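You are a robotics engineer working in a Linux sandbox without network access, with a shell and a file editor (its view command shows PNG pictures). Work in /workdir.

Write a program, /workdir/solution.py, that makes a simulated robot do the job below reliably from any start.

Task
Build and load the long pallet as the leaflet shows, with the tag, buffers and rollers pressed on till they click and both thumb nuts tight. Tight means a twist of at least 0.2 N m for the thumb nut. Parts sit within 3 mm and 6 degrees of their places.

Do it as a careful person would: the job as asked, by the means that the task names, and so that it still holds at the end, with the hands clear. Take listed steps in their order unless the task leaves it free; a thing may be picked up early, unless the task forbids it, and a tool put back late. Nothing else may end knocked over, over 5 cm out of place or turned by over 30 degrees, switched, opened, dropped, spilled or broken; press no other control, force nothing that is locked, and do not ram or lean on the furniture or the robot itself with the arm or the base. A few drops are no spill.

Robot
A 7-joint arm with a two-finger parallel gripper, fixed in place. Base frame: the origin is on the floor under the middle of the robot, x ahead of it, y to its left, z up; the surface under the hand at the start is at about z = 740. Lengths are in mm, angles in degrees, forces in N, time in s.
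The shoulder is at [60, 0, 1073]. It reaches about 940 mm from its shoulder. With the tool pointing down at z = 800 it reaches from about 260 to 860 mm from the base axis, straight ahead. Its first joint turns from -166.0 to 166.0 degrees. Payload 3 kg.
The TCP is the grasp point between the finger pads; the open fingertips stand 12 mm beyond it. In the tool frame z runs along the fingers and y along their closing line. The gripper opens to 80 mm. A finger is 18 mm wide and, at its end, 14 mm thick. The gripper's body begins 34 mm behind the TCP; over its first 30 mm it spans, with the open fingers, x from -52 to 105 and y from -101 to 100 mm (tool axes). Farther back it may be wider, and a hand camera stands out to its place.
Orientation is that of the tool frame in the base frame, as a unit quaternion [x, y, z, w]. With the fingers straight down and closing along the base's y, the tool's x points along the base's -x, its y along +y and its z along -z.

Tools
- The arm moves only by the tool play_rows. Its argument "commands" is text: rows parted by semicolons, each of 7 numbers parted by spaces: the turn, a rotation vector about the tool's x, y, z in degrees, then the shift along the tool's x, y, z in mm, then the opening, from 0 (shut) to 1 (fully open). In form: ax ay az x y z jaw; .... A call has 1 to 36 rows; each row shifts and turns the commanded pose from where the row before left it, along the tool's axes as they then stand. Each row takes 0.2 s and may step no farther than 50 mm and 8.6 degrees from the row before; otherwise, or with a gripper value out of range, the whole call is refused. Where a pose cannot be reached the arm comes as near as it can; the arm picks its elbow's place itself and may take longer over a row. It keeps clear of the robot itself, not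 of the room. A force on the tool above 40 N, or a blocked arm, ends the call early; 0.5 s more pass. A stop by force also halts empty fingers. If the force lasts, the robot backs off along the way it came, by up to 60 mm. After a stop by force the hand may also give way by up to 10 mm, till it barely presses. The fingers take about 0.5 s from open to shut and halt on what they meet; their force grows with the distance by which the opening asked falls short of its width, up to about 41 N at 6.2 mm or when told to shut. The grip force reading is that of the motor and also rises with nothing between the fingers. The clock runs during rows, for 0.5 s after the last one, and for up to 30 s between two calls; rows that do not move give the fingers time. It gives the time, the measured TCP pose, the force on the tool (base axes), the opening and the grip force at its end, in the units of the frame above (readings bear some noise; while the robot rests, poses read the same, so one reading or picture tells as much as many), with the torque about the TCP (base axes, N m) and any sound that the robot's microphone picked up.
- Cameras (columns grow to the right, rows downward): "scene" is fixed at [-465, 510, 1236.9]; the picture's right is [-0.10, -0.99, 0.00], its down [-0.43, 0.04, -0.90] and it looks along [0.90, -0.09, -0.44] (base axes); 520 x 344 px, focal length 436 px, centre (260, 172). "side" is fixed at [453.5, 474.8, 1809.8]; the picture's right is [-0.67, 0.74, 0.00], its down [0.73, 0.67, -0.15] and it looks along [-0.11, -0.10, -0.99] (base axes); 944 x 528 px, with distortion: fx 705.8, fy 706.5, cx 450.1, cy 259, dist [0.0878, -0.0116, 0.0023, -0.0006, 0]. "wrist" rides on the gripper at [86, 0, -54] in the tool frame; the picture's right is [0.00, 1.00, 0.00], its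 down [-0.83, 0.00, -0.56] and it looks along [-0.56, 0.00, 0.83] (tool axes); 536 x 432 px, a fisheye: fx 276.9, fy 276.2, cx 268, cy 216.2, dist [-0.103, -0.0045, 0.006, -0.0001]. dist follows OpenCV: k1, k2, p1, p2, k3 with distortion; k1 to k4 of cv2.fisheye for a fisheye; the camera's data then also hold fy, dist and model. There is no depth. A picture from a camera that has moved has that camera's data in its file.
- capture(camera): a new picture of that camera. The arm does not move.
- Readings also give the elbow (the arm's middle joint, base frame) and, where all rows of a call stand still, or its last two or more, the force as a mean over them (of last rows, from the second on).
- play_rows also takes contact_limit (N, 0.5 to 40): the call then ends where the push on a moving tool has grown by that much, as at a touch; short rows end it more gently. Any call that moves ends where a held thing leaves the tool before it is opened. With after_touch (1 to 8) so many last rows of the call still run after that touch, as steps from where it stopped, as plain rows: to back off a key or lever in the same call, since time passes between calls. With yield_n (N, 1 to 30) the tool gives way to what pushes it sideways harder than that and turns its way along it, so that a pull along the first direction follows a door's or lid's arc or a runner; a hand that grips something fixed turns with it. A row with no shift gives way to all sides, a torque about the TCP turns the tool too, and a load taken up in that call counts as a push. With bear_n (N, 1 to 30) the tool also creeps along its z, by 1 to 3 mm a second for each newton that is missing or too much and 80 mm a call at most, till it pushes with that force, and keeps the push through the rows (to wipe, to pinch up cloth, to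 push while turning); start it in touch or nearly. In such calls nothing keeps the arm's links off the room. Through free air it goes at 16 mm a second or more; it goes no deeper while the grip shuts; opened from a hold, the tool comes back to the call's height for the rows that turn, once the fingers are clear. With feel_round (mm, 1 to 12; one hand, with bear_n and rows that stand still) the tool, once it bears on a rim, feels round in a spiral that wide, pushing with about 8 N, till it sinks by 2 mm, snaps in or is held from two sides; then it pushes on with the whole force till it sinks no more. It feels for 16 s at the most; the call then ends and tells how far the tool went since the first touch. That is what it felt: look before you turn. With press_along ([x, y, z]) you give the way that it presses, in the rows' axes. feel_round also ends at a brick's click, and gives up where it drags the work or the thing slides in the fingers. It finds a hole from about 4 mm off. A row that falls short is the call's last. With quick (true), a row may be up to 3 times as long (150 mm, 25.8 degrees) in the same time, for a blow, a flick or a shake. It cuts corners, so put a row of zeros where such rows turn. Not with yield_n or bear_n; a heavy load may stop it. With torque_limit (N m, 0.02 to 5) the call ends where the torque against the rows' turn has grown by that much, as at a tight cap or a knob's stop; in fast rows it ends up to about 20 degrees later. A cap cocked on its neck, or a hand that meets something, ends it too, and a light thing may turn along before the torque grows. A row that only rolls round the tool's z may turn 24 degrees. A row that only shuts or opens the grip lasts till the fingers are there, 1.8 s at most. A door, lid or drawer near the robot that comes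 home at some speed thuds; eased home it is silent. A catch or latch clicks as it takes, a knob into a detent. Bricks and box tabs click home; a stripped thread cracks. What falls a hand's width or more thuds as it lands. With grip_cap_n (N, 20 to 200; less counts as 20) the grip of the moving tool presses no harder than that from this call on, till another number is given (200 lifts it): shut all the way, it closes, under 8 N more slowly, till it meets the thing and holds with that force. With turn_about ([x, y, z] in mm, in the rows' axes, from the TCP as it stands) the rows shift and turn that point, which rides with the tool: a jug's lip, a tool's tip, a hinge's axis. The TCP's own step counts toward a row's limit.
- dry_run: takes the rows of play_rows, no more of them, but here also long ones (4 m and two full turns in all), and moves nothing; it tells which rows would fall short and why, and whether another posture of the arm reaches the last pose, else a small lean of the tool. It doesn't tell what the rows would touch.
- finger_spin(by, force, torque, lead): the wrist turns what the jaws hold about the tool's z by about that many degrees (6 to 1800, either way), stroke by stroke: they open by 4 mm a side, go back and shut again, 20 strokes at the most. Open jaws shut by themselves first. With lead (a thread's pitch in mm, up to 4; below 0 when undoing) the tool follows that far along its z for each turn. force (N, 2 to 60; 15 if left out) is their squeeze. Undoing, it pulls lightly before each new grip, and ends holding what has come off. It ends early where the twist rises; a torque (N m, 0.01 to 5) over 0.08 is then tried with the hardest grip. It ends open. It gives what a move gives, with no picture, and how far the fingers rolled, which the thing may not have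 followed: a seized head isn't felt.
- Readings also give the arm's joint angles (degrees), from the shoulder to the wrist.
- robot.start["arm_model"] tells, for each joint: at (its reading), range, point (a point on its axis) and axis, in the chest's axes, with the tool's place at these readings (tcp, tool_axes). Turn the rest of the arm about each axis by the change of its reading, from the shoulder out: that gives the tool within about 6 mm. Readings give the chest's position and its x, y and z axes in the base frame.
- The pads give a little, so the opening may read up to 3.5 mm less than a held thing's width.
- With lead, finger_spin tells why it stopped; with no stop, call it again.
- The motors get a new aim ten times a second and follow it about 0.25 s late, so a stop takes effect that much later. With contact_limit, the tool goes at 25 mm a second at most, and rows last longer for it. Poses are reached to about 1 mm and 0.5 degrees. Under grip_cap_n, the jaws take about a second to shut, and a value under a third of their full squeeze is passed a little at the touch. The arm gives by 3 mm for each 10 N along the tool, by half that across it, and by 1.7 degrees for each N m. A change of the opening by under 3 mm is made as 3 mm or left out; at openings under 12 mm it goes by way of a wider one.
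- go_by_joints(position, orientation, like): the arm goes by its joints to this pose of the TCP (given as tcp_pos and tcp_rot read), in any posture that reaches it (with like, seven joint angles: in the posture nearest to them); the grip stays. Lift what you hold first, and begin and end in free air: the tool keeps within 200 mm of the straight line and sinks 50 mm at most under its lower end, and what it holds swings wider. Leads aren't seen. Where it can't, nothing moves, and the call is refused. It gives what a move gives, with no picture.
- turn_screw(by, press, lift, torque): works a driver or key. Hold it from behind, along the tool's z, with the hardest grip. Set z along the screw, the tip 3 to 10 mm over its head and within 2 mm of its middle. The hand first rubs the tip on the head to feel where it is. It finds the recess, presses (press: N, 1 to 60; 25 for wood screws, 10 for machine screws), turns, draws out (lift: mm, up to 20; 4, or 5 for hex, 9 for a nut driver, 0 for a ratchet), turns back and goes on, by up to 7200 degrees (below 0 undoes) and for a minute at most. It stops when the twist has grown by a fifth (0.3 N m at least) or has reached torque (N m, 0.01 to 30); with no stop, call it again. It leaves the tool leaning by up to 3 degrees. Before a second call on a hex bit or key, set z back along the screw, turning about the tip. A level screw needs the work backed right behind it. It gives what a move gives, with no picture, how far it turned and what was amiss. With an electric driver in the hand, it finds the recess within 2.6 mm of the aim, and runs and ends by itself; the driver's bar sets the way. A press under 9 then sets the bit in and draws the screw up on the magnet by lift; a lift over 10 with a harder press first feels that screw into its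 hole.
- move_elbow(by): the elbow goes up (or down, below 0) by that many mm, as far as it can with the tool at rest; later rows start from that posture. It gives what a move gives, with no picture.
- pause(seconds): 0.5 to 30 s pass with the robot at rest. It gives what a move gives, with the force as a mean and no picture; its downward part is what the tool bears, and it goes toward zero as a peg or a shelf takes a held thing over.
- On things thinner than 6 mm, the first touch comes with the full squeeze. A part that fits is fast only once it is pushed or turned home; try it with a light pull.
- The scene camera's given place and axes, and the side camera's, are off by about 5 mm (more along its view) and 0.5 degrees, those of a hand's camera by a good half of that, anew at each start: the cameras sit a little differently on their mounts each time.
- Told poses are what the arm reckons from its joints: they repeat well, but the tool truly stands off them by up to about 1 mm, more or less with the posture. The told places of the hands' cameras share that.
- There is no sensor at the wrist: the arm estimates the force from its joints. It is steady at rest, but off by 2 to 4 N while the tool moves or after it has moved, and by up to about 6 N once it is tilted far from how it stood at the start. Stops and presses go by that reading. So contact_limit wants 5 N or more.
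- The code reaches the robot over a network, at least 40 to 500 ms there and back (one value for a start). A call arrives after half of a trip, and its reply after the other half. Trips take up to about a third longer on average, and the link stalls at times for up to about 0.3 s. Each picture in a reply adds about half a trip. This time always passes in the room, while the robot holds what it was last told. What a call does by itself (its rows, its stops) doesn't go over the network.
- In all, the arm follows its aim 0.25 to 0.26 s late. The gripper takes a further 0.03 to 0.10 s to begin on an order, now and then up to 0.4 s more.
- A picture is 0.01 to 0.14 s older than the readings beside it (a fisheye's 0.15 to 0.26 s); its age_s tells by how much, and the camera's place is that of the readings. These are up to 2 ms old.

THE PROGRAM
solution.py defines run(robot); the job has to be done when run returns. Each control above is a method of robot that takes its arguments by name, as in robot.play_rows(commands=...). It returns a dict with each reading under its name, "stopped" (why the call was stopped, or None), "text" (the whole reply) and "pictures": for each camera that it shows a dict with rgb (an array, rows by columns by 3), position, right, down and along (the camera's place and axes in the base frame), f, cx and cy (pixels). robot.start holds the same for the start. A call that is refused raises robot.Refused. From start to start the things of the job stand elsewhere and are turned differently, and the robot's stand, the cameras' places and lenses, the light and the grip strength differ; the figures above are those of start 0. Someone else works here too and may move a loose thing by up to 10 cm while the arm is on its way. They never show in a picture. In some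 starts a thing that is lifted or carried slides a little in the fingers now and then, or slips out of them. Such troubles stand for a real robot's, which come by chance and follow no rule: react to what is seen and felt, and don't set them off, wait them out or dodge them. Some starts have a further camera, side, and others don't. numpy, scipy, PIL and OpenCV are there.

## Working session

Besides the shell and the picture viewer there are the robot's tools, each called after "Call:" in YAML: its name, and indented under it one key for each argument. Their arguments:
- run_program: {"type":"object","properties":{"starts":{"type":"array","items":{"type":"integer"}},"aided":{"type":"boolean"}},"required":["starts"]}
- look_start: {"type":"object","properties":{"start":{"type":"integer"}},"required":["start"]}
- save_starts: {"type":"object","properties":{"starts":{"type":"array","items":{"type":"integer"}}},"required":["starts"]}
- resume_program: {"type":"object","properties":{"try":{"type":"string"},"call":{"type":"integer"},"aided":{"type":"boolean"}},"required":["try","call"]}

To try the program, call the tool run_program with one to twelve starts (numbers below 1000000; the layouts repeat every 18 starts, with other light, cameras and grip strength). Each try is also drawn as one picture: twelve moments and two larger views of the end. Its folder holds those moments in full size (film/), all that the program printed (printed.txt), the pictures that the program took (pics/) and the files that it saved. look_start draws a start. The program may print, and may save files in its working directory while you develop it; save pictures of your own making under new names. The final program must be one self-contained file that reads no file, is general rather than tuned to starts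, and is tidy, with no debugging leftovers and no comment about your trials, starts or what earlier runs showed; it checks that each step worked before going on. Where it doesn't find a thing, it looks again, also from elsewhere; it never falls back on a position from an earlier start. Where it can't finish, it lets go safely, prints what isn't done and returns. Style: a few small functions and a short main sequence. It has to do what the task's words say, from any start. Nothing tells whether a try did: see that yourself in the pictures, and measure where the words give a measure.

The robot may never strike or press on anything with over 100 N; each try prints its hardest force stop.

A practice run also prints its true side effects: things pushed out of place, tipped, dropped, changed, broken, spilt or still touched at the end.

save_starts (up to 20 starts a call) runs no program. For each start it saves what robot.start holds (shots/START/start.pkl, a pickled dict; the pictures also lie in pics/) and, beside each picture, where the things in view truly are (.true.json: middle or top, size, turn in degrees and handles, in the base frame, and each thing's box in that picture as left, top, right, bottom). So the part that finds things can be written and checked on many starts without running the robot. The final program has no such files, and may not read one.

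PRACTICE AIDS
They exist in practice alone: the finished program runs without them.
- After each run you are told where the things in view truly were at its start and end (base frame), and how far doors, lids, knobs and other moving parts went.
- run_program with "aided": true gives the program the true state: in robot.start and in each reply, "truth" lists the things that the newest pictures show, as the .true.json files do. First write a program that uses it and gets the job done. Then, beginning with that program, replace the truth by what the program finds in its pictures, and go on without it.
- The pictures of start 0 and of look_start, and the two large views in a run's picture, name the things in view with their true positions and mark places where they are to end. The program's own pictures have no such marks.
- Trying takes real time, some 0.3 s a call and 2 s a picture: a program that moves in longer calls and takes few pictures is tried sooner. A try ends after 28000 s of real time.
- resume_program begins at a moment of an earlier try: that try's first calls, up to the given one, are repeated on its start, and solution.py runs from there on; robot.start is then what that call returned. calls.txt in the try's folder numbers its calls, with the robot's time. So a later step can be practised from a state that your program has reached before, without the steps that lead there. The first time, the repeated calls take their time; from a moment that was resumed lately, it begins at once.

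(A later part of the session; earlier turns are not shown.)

Call:
run_program:
  starts: [54,55,57,58,60,62,64,66,67,69,70,71]
  aided: true

```text
start 54: the program did not end by itself; ended at 427 s after 304 calls; force stops 0; side effects: none; picture: runs/018_start54/film.png
truly, at the start (base frame, mm): dowel pin middle [501.0, 296.0, 765.0], turned -45.0 degrees; nest block middle [279.0, 689.0, 756.0], turned -44.0 degrees; terminal strip middle [211.0, 442.0, 756.0], turned 5.0 degrees; dowel pin middle [540.0, 257.0, 765.0], turned -45.0 degrees; nest block middle [187.0, 680.0, 756.0], turned -30.0 degrees; terminal strip middle [99.0, 564.0, 756.0], turned 15.0 degrees; sensor flag middle [537.0, 163.0, 768.0], turned -45.0 degrees; corner roller middle [309.0, 366.0, 755.0], turned -7.0 degrees; corner roller middle [569.0, 358.0, 755.0], turned 57.0 degrees; corner roller middle [582.0, 286.0, 755.0], turned 52.0 degrees; corner roller middle [599.0, 415.0, 755.0], turned -26.0 degrees; end buffer middle [410.0, 245.0, 757.0], turned 87.0 degrees; thumb nut middle [682.0, 350.0, 753.0], turned 153.0 degrees; end buffer middle [490.0, 251.0, 757.0], turned 70.0 degrees; thumb nut middle [643.0, 115.0, 748.0], turned -28.0 degrees; data tag middle [585.0, 211.0, 758.0], turned -45.0 degrees
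truly, at the end (base frame, mm): dowel pin middle [387.0, 531.0, 773.0], turned -15.0 degrees; nest block middle [279.0, 689.0, 756.0], turned -44.0 degrees; terminal strip middle [211.0, 442.0, 756.0], turned 5.0 degrees; dowel pin middle [365.0, 466.0, 782.0], turned -8.0 degrees; nest block middle [187.0, 680.0, 756.0], turned -30.0 degrees; terminal strip middle [99.0, 564.0, 756.0], turned 15.0 degrees; sensor flag middle [339.0, 452.0, 785.0], turned 135.0 degrees; corner roller middle [294.0, 512.0, 775.0], turned 2.0 degrees; corner roller middle [455.0, 351.0, 775.0], turned 72.0 degrees; corner roller middle [365.0, 583.0, 775.0], turned 85.0 degrees; corner roller middle [526.0, 421.0, 775.0], turned -23.0 degrees; end buffer middle [324.0, 553.0, 775.0], turned 135.0 degrees; thumb nut middle [682.0, 350.0, 753.0], turned 153.0 degrees; end buffer middle [496.0, 380.0, 775.0], turned 135.0 degrees; thumb nut middle [643.0, 115.0, 748.0], turned -28.0 degrees; data tag middle [344.0, 533.0, 767.0], turned 1.0 degrees

start 55: the program did not end by itself; ended at 589 s after 325 calls; force stops 0; side effects: none; picture: runs/018_start55/film.png
truly, at the start (base frame, mm): dowel pin middle [536.0, 331.0, 765.0], turned -45.0 degrees; nest block middle [315.0, 725.0, 756.0], turned -44.0 degrees; terminal strip middle [97.0, 605.0, 756.0], turned 18.0 degrees; dowel pin middle [575.0, 292.0, 765.0], turned -45.0 degrees; nest block middle [264.0, 674.0, 756.0], turned -47.0 degrees; terminal strip middle [188.0, 487.0, 752.0], turned -26.0 degrees; sensor flag middle [573.0, 198.0, 768.0], turned -45.0 degrees; corner roller middle [587.0, 369.0, 755.0], turned -31.0 degrees; corner roller middle [667.0, 400.0, 755.0], turned -7.0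 degrees; corner roller middle [353.0, 390.0, 755.0], turned 134.0 degrees; corner roller middle [619.0, 336.0, 755.0], turned -45.0 degrees; end buffer middle [530.0, 273.0, 757.0], turned 36.0 degrees; thumb nut middle [708.0, 361.0, 756.0], turned -87.0 degrees; end buffer middle [460.0, 318.0, 757.0], turned 141.0 degrees; thumb nut middle [678.0, 198.0, 748.0], turned 118.0 degrees; data tag middle [621.0, 246.0, 758.0], turned -45.0 degrees
truly, at the end (base frame, mm): dowel pin middle [536.0, 331.0, 765.0], turned -45.0 degrees; nest block middle [315.0, 725.0, 756.0], turned -44.0 degrees; terminal strip middle [97.0, 605.0, 755.0], turned 18.0 degrees; dowel pin middle [575.0, 292.0, 765.0], turned -45.0 degrees; nest block middle [264.0, 674.0, 756.0], turned -47.0 degrees; terminal strip middle [188.0, 487.0, 752.0], turned -26.0 degrees; sensor flag middle [374.0, 488.0, 785.0], turned 135.0 degrees; corner roller middle [330.0, 547.0, 775.0], turned -1.0 degrees; corner roller middle [400.0, 618.0, 775.0], turned 13.0 degrees; corner roller middle [491.0, 386.0, 775.0], turned 22.0 degrees; corner roller middle [562.0, 457.0, 775.0], turned -30.0 degrees; end buffer middle [359.0, 588.0, 775.0], turned 135.0 degrees; thumb nut middle [708.0, 361.0, 756.0], turned -87.0 degrees; end buffer middle [532.0, 416.0, 775.0], turned 135.0 degrees; thumb nut middle [678.0, 198.0, 748.0], turned 118.0 degrees; data tag middle [379.0, 569.0, 767.0], turned -3.0 degrees

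start 57: the program ran to its end; ended at 8362 s after 4073 calls; force stops 0; side effects: none; picture: runs/018_start57/film.png
truly, at the start (base frame, mm): dowel pin middle [430.0, 366.0, 765.0], turned -45.0 degrees; nest block middle [209.0, 760.0, 756.0], turned -44.0 degrees; terminal strip middle [110.0, 661.0, 756.0], turned -48.0 degrees; dowel pin middle [469.0, 327.0, 765.0], turned -45.0 degrees; nest block middle [158.0, 709.0, 756.0], turned -47.0 degrees; terminal strip middle [-1.0, 641.0, 756.0], turned 122.0 degrees; sensor flag middle [467.0, 233.0, 768.0], turned -45.0 degrees; corner roller middle [434.0, 410.0, 755.0], turned 22.0 degrees; corner roller middle [572.0, 431.0, 755.0], turned 161.0 degrees; corner roller middle [353.0, 346.0, 755.0], turned -51.0 degrees; corner roller middle [521.0, 441.0, 755.0], turned -141.0 degrees; end buffer middle [532.0, 482.0, 757.0], turned -127.0 degrees; thumb nut middle [631.0, 365.0, 756.0], turned 141.0 degrees; end buffer middle [383.0, 310.0, 757.0], turned 10.0 degrees; thumb nut middle [537.0, 165.0, 748.0], turned -134.0 degrees; data tag middle [515.0, 281.0, 758.0], turned -45.0 degrees
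truly, at the end (base frame, mm): dowel pin middle [419.0, 674.0, 744.0], turned 37.0 degrees; nest block middle [321.0, 519.0, 774.0], turned -60.0 degrees; terminal strip middle [94.0, 659.0, 756.0], turned -15.0 degrees; dowel pin middle [486.0, 287.0, 765.0], turned -31.0 degrees; nest block middle [171.0, 708.0, 756.0], turned -45.0 degrees; terminal strip middle [361.0, 558.0, 773.0], turned -45.0 degrees; sensor flag middle [300.0, 420.0, 768.0], turned 15.0 degrees; corner roller middle [248.0, 555.0, 772.0], turned 61.0 degrees; corner roller middle [370.0, 413.0, 775.0], turned -153.0 degrees; corner roller middle [219.0, 584.0, 775.0], turned -41.0 degrees; corner roller middle [445.0, 479.0, 775.0], turned -145.0 degrees; end buffer middle [251.0, 623.0, 775.0], turned -48.0 degrees; thumb nut middle [365.0, 470.0, 788.0], turned 166.0 degrees; end buffer middle [413.0, 440.0, 774.0], turned 132.0 degrees; thumb nut middle [464.0, 502.0, 756.0], turned 46.0 degrees; data tag middle [270.0, 602.0, 767.0], turned 63.0 degrees
gave up buffer
gave up roller
gave up flag
gave up dowel
gave up nest block
gave up nest block
gave up thumb nut
gave up thumb nut
gave up blue strip
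gave up orange strip
The pallet is built and loaded.

start 58: the program did not end by itself; ended at 8606 s after 4324 calls; force stops 0; side effects: none; picture: runs/018_start58/film.png
truly, at the start (base frame, mm): dowel pin middle [501.0, 437.0, 765.0], turned -45.0 degrees; nest block middle [279.0, 831.0, 756.0], turned -44.0 degrees; terminal strip middle [180.0, 732.0, 756.0], turned -48.0 degrees; dowel pin middle [540.0, 398.0, 765.0], turned -45.0 degrees; nest block middle [228.0, 780.0, 756.0], turned -47.0 degrees; terminal strip middle [181.0, 591.0, 755.0], turned 89.0 degrees; sensor flag middle [537.0, 304.0, 768.0], turned -45.0 degrees; corner roller middle [582.0, 500.0, 755.0], turned -43.0 degrees; corner roller middle [422.0, 400.0, 755.0], turned -112.0 degrees; corner roller middle [344.0, 468.0, 755.0], turned 123.0 degrees; corner roller middle [545.0, 453.0, 755.0], turned -102.0 degrees; end buffer middle [587.0, 564.0, 757.0], turned 41.0 degrees; thumb nut middle [694.0, 402.0, 756.0], turned -31.0 degrees; end buffer middle [470.0, 326.0, 757.0], turned 149.0 degrees; thumb nut middle [511.0, 248.0, 753.0], turned 137.0 degrees; data tag middle [585.0, 352.0, 758.0], turned -45.0 degrees
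truly, at the end (base frame, mm): dowel pin middle [346.0, 615.0, 770.0], turned -54.0 degrees; nest block middle [312.0, 537.0, 756.0], turned -45.0 degrees; terminal strip middle [391.0, 587.0, 773.0], turned -45.0 degrees; dowel pin middle [364.0, 658.0, 770.0], turned -155.0 degrees; nest block middle [431.0, 625.0, 774.0], turned -46.0 degrees; terminal strip middle [239.0, 596.0, 762.0], turned 64.0 degrees; sensor flag middle [415.0, 447.0, 768.0], turned 15.0 degrees; corner roller middle [315.0, 641.0, 772.0], turned -22.0 degrees; corner roller middle [378.0, 706.0, 776.0], turned -116.0 degrees; corner roller middle [526.0, 558.0, 775.0], turned 113.0 degrees; corner roller middle [455.0, 487.0, 775.0], turned -91.0 degrees; end buffer middle [616.0, 446.0, 757.0], turned 105.0 degrees; thumb nut middle [546.0, 652.0, 748.0], turned -117.0 degrees; end buffer middle [547.0, 488.0, 757.0], turned 135.0 degrees; thumb nut middle [433.0, 539.0, 793.0], turned 136.0 degrees; data tag middle [342.0, 669.0, 770.0], turned 34.0 degrees
gave up tag
gave up buffer
gave up buffer
gave up roller
gave up roller
gave up flag
gave up dowel
gave up dowel
gave up nest block
gave up thumb nut
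gave up thumb nut
gave up blue strip
The pallet is built and loaded.

start 60: the simulator could not run this start; take another

start 62: the program did not end by itself; ended at 4007 s after 2146 calls; force stops 0; side effects: none; picture: runs/018_start62/film.png
truly, at the start (base frame, mm): dowel pin middle [501.0, 366.0, 765.0], turned -45.0 degrees; nest block middle [279.0, 760.0, 756.0], turned -44.0 degrees; terminal strip middle [81.0, 681.0, 756.0], turned 149.0 degrees; dowel pin middle [540.0, 327.0, 765.0], turned -45.0 degrees; nest block middle [228.0, 709.0, 756.0], turned -47.0 degrees; terminal strip middle [158.0, 539.0, 754.0], turned -61.0 degrees; sensor flag middle [537.0, 233.0, 768.0], turned -45.0 degrees; corner roller middle [337.0, 406.0, 755.0], turned 21.0 degrees; corner roller middle [481.0, 602.0, 755.0], turned -104.0 degrees; corner roller middle [574.0, 455.0, 755.0], turned -79.0 degrees; corner roller middle [629.0, 426.0, 755.0], turned -155.0 degrees; end buffer middle [435.0, 327.0, 757.0], turned -9.0 degrees; thumb nut middle [679.0, 399.0, 756.0], turned 160.0 degrees; end buffer middle [491.0, 279.0, 757.0], turned -45.0 degrees; thumb nut middle [557.0, 191.0, 756.0], turned 129.0 degrees; data tag middle [585.0, 281.0, 758.0], turned -45.0 degrees
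truly, at the end (base frame, mm): dowel pin middle [345.0, 559.0, 773.0], turned -31.0 degrees; nest block middle [387.0, 514.0, 774.0], turned -46.0 degrees; terminal strip middle [81.0, 681.0, 756.0], turned 149.0 degrees; dowel pin middle [387.0, 599.0, 773.0], turned -11.0 degrees; nest block middle [430.0, 554.0, 774.0], turned -46.0 degrees; terminal strip middle [405.0, 555.0, 790.0], turned -43.0 degrees; sensor flag middle [340.0, 522.0, 786.0], turned -47.0 degrees; corner roller middle [442.0, 448.0, 776.0], turned -46.0 degrees; corner roller middle [451.0, 417.0, 775.0], turned -126.0 degrees; corner roller middle [524.0, 486.0, 775.0], turned -77.0 degrees; corner roller middle [294.0, 583.0, 775.0], turned -132.0 degrees; end buffer middle [325.0, 623.0, 775.0], turned 133.0 degrees; thumb nut middle [431.0, 469.0, 793.0], turned 175.0 degrees; end buffer middle [493.0, 446.0, 774.0], turned 132.0 degrees; thumb nut middle [575.0, 392.0, 756.0], turned 94.0 degrees; data tag middle [344.0, 603.0, 767.0], turned 8.0 degrees
gave up buffer
gave up roller
gave up flag
gave up thumb nut
gave up thumb nut

start 64: the program did not end by itself; ended at 5908 s after 3031 calls; force stops 0; side effects: none; picture: runs/018_start64/film.png
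truly, at the start (base frame, mm): dowel pin middle [501.0, 437.0, 765.0], turned -45.0 degrees; nest block middle [279.0, 831.0, 756.0], turned -43.0 degrees; terminal strip middle [86.0, 763.0, 756.0], turned 162.0 degrees; dowel pin middle [540.0, 398.0, 765.0], turned -45.0 degrees; nest block middle [228.0, 780.0, 756.0], turned -47.0 degrees; terminal strip middle [177.0, 629.0, 756.0], turned 160.0 degrees; sensor flag middle [537.0, 304.0, 768.0], turned -45.0 degrees; corner roller middle [403.0, 399.0, 755.0], turned 108.0 degrees; corner roller middle [626.0, 484.0, 755.0], turned -45.0 degrees; corner roller middle [564.0, 421.0, 755.0], turned 143.0 degrees; corner roller middle [596.0, 551.0, 755.0], turned 101.0 degrees; end buffer middle [351.0, 472.0, 757.0], turned -159.0 degrees; thumb nut middle [657.0, 456.0, 756.0], turned -48.0 degrees; end buffer middle [468.0, 413.0, 757.0], turned -49.0 degrees; thumb nut middle [635.0, 253.0, 748.0], turned -37.0 degrees; data tag middle [585.0, 352.0, 758.0], turned -45.0 degrees
truly, at the end (base frame, mm): dowel pin middle [348.0, 628.0, 773.0], turned -31.0 degrees; nest block middle [397.0, 554.0, 774.0], turned -63.0 degrees; terminal strip middle [164.0, 730.0, 756.0], turned 164.0 degrees; dowel pin middle [304.0, 638.0, 769.0], turned 141.0 degrees; nest block middle [432.0, 623.0, 774.0], turned -47.0 degrees; terminal strip middle [431.0, 626.0, 790.0], turned 134.0 degrees; sensor flag middle [346.0, 585.0, 784.0], turned -47.0 degrees; corner roller middle [369.0, 720.0, 775.0], turned 119.0 degrees; corner roller middle [297.0, 651.0, 775.0], turned -16.0 degrees; corner roller middle [555.0, 457.0, 755.0], turned 148.0 degrees; corner roller middle [453.0, 486.0, 775.0], turned 99.0 degrees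; end buffer middle [327.0, 691.0, 775.0], turned -46.0 degrees; thumb nut middle [433.0, 538.0, 793.0], turned -24.0 degrees; end buffer middle [495.0, 514.0, 774.0], turned 133.0 degrees; thumb nut middle [441.0, 554.0, 776.0], turned 26.0 degrees; data tag middle [347.0, 671.0, 767.0], turned 5.0 degrees
gave up buffer
gave up roller
gave up flag
gave up dowel
gave up dowel
gave up nest block
gave up thumb nut
gave up thumb nut
gave up blue strip
gave up orange strip
The pallet is built and loaded.

start 66: the program crashed; ended at 2428 s after 1014 calls; force stops 1, the hardest at 42 N; side effects: twin strip blue is still touched; picture: runs/018_start66/film.png
truly, at the start (base frame, mm): dowel pin middle [571.0, 296.0, 765.0], turned -45.0 degrees; nest block middle [350.0, 689.0, 756.0], turned -44.0 degrees; terminal strip middle [251.0, 590.0, 756.0], turned -48.0 degrees; dowel pin middle [610.0, 257.0, 765.0], turned -45.0 degrees; nest block middle [299.0, 639.0, 756.0], turned -47.0 degrees; terminal strip middle [223.0, 521.0, 756.0], turned 174.0 degrees; sensor flag middle [608.0, 163.0, 768.0], turned -45.0 degrees; corner roller middle [424.0, 318.0, 755.0], turned 67.0 degrees; corner roller middle [545.0, 534.0, 755.0], turned -42.0 degrees; corner roller middle [691.0, 381.0, 755.0], turned -5.0 degrees; corner roller middle [464.0, 270.0, 755.0], turned 55.0 degrees; end buffer middle [517.0, 282.0, 757.0], turned 137.0 degrees; thumb nut middle [670.0, 300.0, 756.0], turned 47.0 degrees; end buffer middle [558.0, 237.0, 757.0], turned -152.0 degrees; thumb nut middle [714.0, 101.0, 748.0], turned -138.0 degrees; data tag middle [656.0, 211.0, 758.0], turned -45.0 degrees
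truly, at the end (base frame, mm): dowel pin middle [416.0, 490.0, 773.0], turned -18.0 degrees; nest block middle [460.0, 446.0, 774.0], turned -45.0 degrees; terminal strip middle [251.0, 590.0, 756.0], turned -48.0 degrees; dowel pin middle [458.0, 531.0, 773.0], turned -16.0 degrees; nest block middle [502.0, 487.0, 774.0], turned -45.0 degrees; terminal strip middle [390.0, 394.0, 851.0], turned 164.0 degrees; sensor flag middle [410.0, 452.0, 785.0], turned -45.0 degrees; corner roller middle [436.0, 582.0, 775.0], turned 87.0 degrees; corner roller middle [526.0, 350.0, 775.0], turned -56.0 degrees; corner roller middle [365.0, 512.0, 775.0], turned 21.0 degrees; corner roller middle [597.0, 421.0, 775.0], turned 69.0 degrees; end buffer middle [395.0, 553.0, 775.0], turned 135.0 degrees; thumb nut middle [504.0, 402.0, 785.0], turned 41.0 degrees; end buffer middle [567.0, 380.0, 775.0], turned -45.0 degrees; thumb nut middle [545.0, 443.0, 785.0], turned -127.0 degrees; data tag middle [415.0, 533.0, 767.0], turned -2.0 degrees
gave up blue strip
Traceback (most recent call last):
  File "solution.py", line 1706, in fill_seat
    try: r=_fill(worker,kind,seat);note('DONE',kind.name,_RNG['n']);return r
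           ~~~~~^^^^^^^^^^^^^^^^^^
  File "solution.py", line 1539, in fill_seat
    raise Trouble(why)
<run_path>.Trouble: the arm did not get through (it fell short)

During handling of the above exception, another exception occurred:

Traceback (most recent call last):
  File "solution.py", line 1631, in run
    try: main(robot)
         ~~~~^^^^^^^
  File "solution.py", line 1600, in run
    try: main(rec)
         ~~~~^^^^^
  File "solution.py", line 1563, in run
    part = fill_seat(worker, *to_do[0])
  File "solution.py", line 1709, in fill_seat
    worker.leave();return Part(TAG,None)
    ~~~~~~~~~~~~^^
  File "solution.py", line 1410, in leave
    self.recover()
    ~~~~~~~~~~~~^^
  File "solution.py", line 1639, in g
    try: r=f(self,*a,**k)
           ~^^^^^^^^^^^^^
  File "solution.py", line 1403, in recover
    self.set_down()
    ~~~~~~~~~~~~~^^
  File "solution.py", line 1639, in g
    try: r=f(self,*a,**k)
           ~^^^^^^^^^^^^^
  File "solution.py", line 1393, in set_down
    goal = spare_goal(self.bench, self.hold, self.bench.free_seat(self.hold.part.kind), self.arm.aim)
                                             ~~~~~~~~~~~~~~~~~~~~^^^^^^^^^^^^^^^^^^^^^
  File "solution.py", line 909, in free_seat
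    return next(seat for seat in kind.seats if all(p.seat != seat for p in self.parts if p.kind is kind))
StopIteration

start 67: the program did not end by itself; ended at 2271 s after 1112 calls; force stops 1, the hardest at 40 N; side effects: none; picture: runs/018_start67/film.png
truly, at the start (base frame, mm): dowel pin middle [571.0, 366.0, 765.0], turned -45.0 degrees; nest block middle [374.0, 764.0, 756.0], turned 138.0 degrees; terminal strip middle [251.0, 661.0, 756.0], turned -48.0 degrees; dowel pin middle [610.0, 327.0, 765.0], turned -45.0 degrees; nest block middle [328.0, 707.0, 756.0], turned -44.0 degrees; terminal strip middle [291.0, 460.0, 753.0], turned -29.0 degrees; sensor flag middle [608.0, 233.0, 768.0], turned -45.0 degrees; corner roller middle [697.0, 403.0, 755.0], turned -69.0 degrees; corner roller middle [564.0, 590.0, 755.0], turned -54.0 degrees; corner roller middle [592.0, 398.0, 755.0], turned 15.0 degrees; corner roller middle [654.0, 371.0, 755.0], turned -45.0 degrees; end buffer middle [499.0, 358.0, 757.0], turned -96.0 degrees; thumb nut middle [764.0, 351.0, 756.0], turned 101.0 degrees; end buffer middle [534.0, 310.0, 757.0], turned 169.0 degrees; thumb nut middle [566.0, 193.0, 753.0], turned -45.0 degrees; data tag middle [656.0, 281.0, 758.0], turned -45.0 degrees
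truly, at the end (base frame, mm): dowel pin middle [572.0, 366.0, 765.0], turned -45.0 degrees; nest block middle [374.0, 764.0, 756.0], turned 138.0 degrees; terminal strip middle [251.0, 661.0, 756.0], turned -48.0 degrees; dowel pin middle [463.0, 594.0, 770.0], turned 30.0 degrees; nest block middle [328.0, 707.0, 756.0], turned -44.0 degrees; terminal strip middle [290.0, 459.0, 752.0], turned -30.0 degrees; sensor flag middle [412.0, 457.0, 757.0], turned 75.0 degrees; corner roller middle [452.0, 643.0, 775.0], turned -45.0 degrees; corner roller middle [380.0, 573.0, 775.0], turned -40.0 degrees; corner roller middle [539.0, 410.0, 775.0], turned 6.0 degrees; corner roller middle [611.0, 480.0, 775.0], turned -36.0 degrees; end buffer middle [410.0, 614.0, 775.0], turned -46.0 degrees; thumb nut middle [765.0, 352.0, 756.0], turned 101.0 degrees; end buffer middle [581.0, 439.0, 774.0], turned -45.0 degrees; thumb nut middle [566.0, 193.0, 753.0], turned -45.0 degrees; data tag middle [430.0, 594.0, 767.0], turned 153.0 degrees
gave up buffer
gave up flag

start 69: the simulator could not run this start; take another

start 70: the program did not end by itself; ended at 752 s after 444 calls; force stops 0; side effects: none; picture: runs/018_start70/film.png
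truly, at the start (base frame, mm): dowel pin middle [430.0, 366.0, 765.0], turned -45.0 degrees; nest block middle [209.0, 760.0, 756.0], turned -44.0 degrees; terminal strip middle [112.0, 569.0, 756.0], turned -175.0 degrees; dowel pin middle [469.0, 327.0, 765.0], turned -45.0 degrees; nest block middle [100.0, 776.0, 756.0], turned -40.0 degrees; terminal strip middle [131.0, 487.0, 754.0], turned -141.0 degrees; sensor flag middle [467.0, 233.0, 768.0], turned -45.0 degrees; corner roller middle [516.0, 453.0, 755.0], turned -45.0 degrees; corner roller middle [348.0, 331.0, 755.0], turned 128.0 degrees; corner roller middle [511.0, 501.0, 755.0], turned -18.0 degrees; corner roller middle [477.0, 397.0, 755.0], turned -112.0 degrees; end buffer middle [269.0, 385.0, 757.0], turned 129.0 degrees; thumb nut middle [415.0, 209.0, 749.0], turned 45.0 degrees; end buffer middle [421.0, 279.0, 757.0], turned -45.0 degrees; thumb nut middle [573.0, 149.0, 748.0], turned 32.0 degrees; data tag middle [515.0, 281.0, 758.0], turned -45.0 degrees
truly, at the end (base frame, mm): dowel pin middle [430.0, 366.0, 765.0], turned -45.0 degrees; nest block middle [209.0, 760.0, 756.0], turned -44.0 degrees; terminal strip middle [112.0, 569.0, 756.0], turned -175.0 degrees; dowel pin middle [469.0, 327.0, 765.0], turned -45.0 degrees; nest block middle [100.0, 776.0, 756.0], turned -40.0 degrees; terminal strip middle [131.0, 487.0, 754.0], turned -141.0 degrees; sensor flag middle [269.0, 524.0, 785.0], turned 135.0 degrees; corner roller middle [294.0, 653.0, 775.0], turned -14.0 degrees; corner roller middle [455.0, 492.0, 775.0], turned 109.0 degrees; corner roller middle [385.0, 422.0, 775.0], turned -28.0 degrees; corner roller middle [224.0, 583.0, 775.0], turned -88.0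 degrees; end buffer middle [253.0, 624.0, 775.0], turned 135.0 degrees; thumb nut middle [415.0, 209.0, 749.0], turned 45.0 degrees; end buffer middle [426.0, 451.0, 775.0], turned -45.0 degrees; thumb nut middle [573.0, 149.0, 748.0], turned 32.0 degrees; data tag middle [273.0, 604.0, 767.0], turned 39.0 degrees

start 71: the program ran to its end; ended at 1454 s after 618 calls; force stops 0; side effects: none; picture: runs/018_start71/film.png
truly, at the start (base frame, mm): dowel pin middle [571.0, 366.0, 765.0], turned -45.0 degrees; nest block middle [350.0, 760.0, 756.0], turned -43.0 degrees; terminal strip middle [267.0, 518.0, 756.0], turned -107.0 degrees; dowel pin middle [610.0, 327.0, 765.0], turned -45.0 degrees; nest block middle [299.0, 709.0, 756.0], turned -47.0 degrees; terminal strip middle [246.0, 629.0, 756.0], turned -125.0 degrees; sensor flag middle [608.0, 233.0, 768.0], turned -45.0 degrees; corner roller middle [573.0, 578.0, 755.0], turned 133.0 degrees; corner roller middle [697.0, 414.0, 755.0], turned -45.0 degrees; corner roller middle [472.0, 355.0, 755.0], turned 162.0 degrees; corner roller middle [621.0, 399.0, 755.0], turned 177.0 degrees; end buffer middle [523.0, 318.0, 757.0], turned -45.0 degrees; thumb nut middle [735.0, 351.0, 756.0], turned 65.0 degrees; end buffer middle [562.0, 279.0, 757.0], turned -45.0 degrees; thumb nut middle [763.0, 200.0, 748.0], turned -9.0 degrees; data tag middle [656.0, 281.0, 758.0], turned -45.0 degrees
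truly, at the end (base frame, mm): dowel pin middle [417.0, 561.0, 773.0], turned -29.0 degrees; nest block middle [461.0, 517.0, 774.0], turned -45.0 degrees; terminal strip middle [460.0, 518.0, 785.0], turned -45.0 degrees; dowel pin middle [458.0, 602.0, 773.0], turned -17.0 degrees; nest block middle [502.0, 558.0, 774.0], turned -45.0 degrees; terminal strip middle [502.0, 557.0, 785.0], turned -45.0 degrees; sensor flag middle [410.0, 523.0, 785.0], turned 135.0 degrees; corner roller middle [526.0, 421.0, 775.0], turned 120.0 degrees; corner roller middle [365.0, 583.0, 775.0], turned -25.0 degrees; corner roller middle [597.0, 492.0, 775.0], turned 178.0 degrees; corner roller middle [436.0, 653.0, 775.0], turned -152.0 degrees; end buffer middle [395.0, 624.0, 775.0], turned -45.0 degrees; thumb nut middle [545.0, 514.0, 785.0], turned 49.0 degrees; end buffer middle [567.0, 451.0, 775.0], turned -45.0 degrees; thumb nut middle [504.0, 473.0, 785.0], turned 0.0 degrees; data tag middle [415.0, 604.0, 767.0], turned 10.0 degrees
The pallet is built and loaded.
```

```bash
cd /workdir; ls; ls runs | tail -30; wc -l src/*.py
```

```text
__pycache__
build.sh
dev
pics
runs
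shots
solution.py
src
start0
tmp
014_start19
014_start22
014_start3
014_start32
015_start36
015_start37
015_start38
015_start40
015_start41
015_start42
015_start43
015_start45
015_start47
015_start49
015_start50
015_start51
016_start51
017_start51
018_start54
018_start55
018_start57
018_start58
018_start60
018_start62
018_start64
018_start66
018_start67
018_start69
018_start70
018_start71
  163 src/10_geometry.py
  134 src/20_shapes.py
  105 src/30_pictures.py
  153 src/40_arm.py
   89 src/50_find.py
  324 src/55_bench.py
  102 src/57_lost.py
  173 src/60_plan.py
  253 src/70_job.py
   74 src/80_main.py
 1570 total
```

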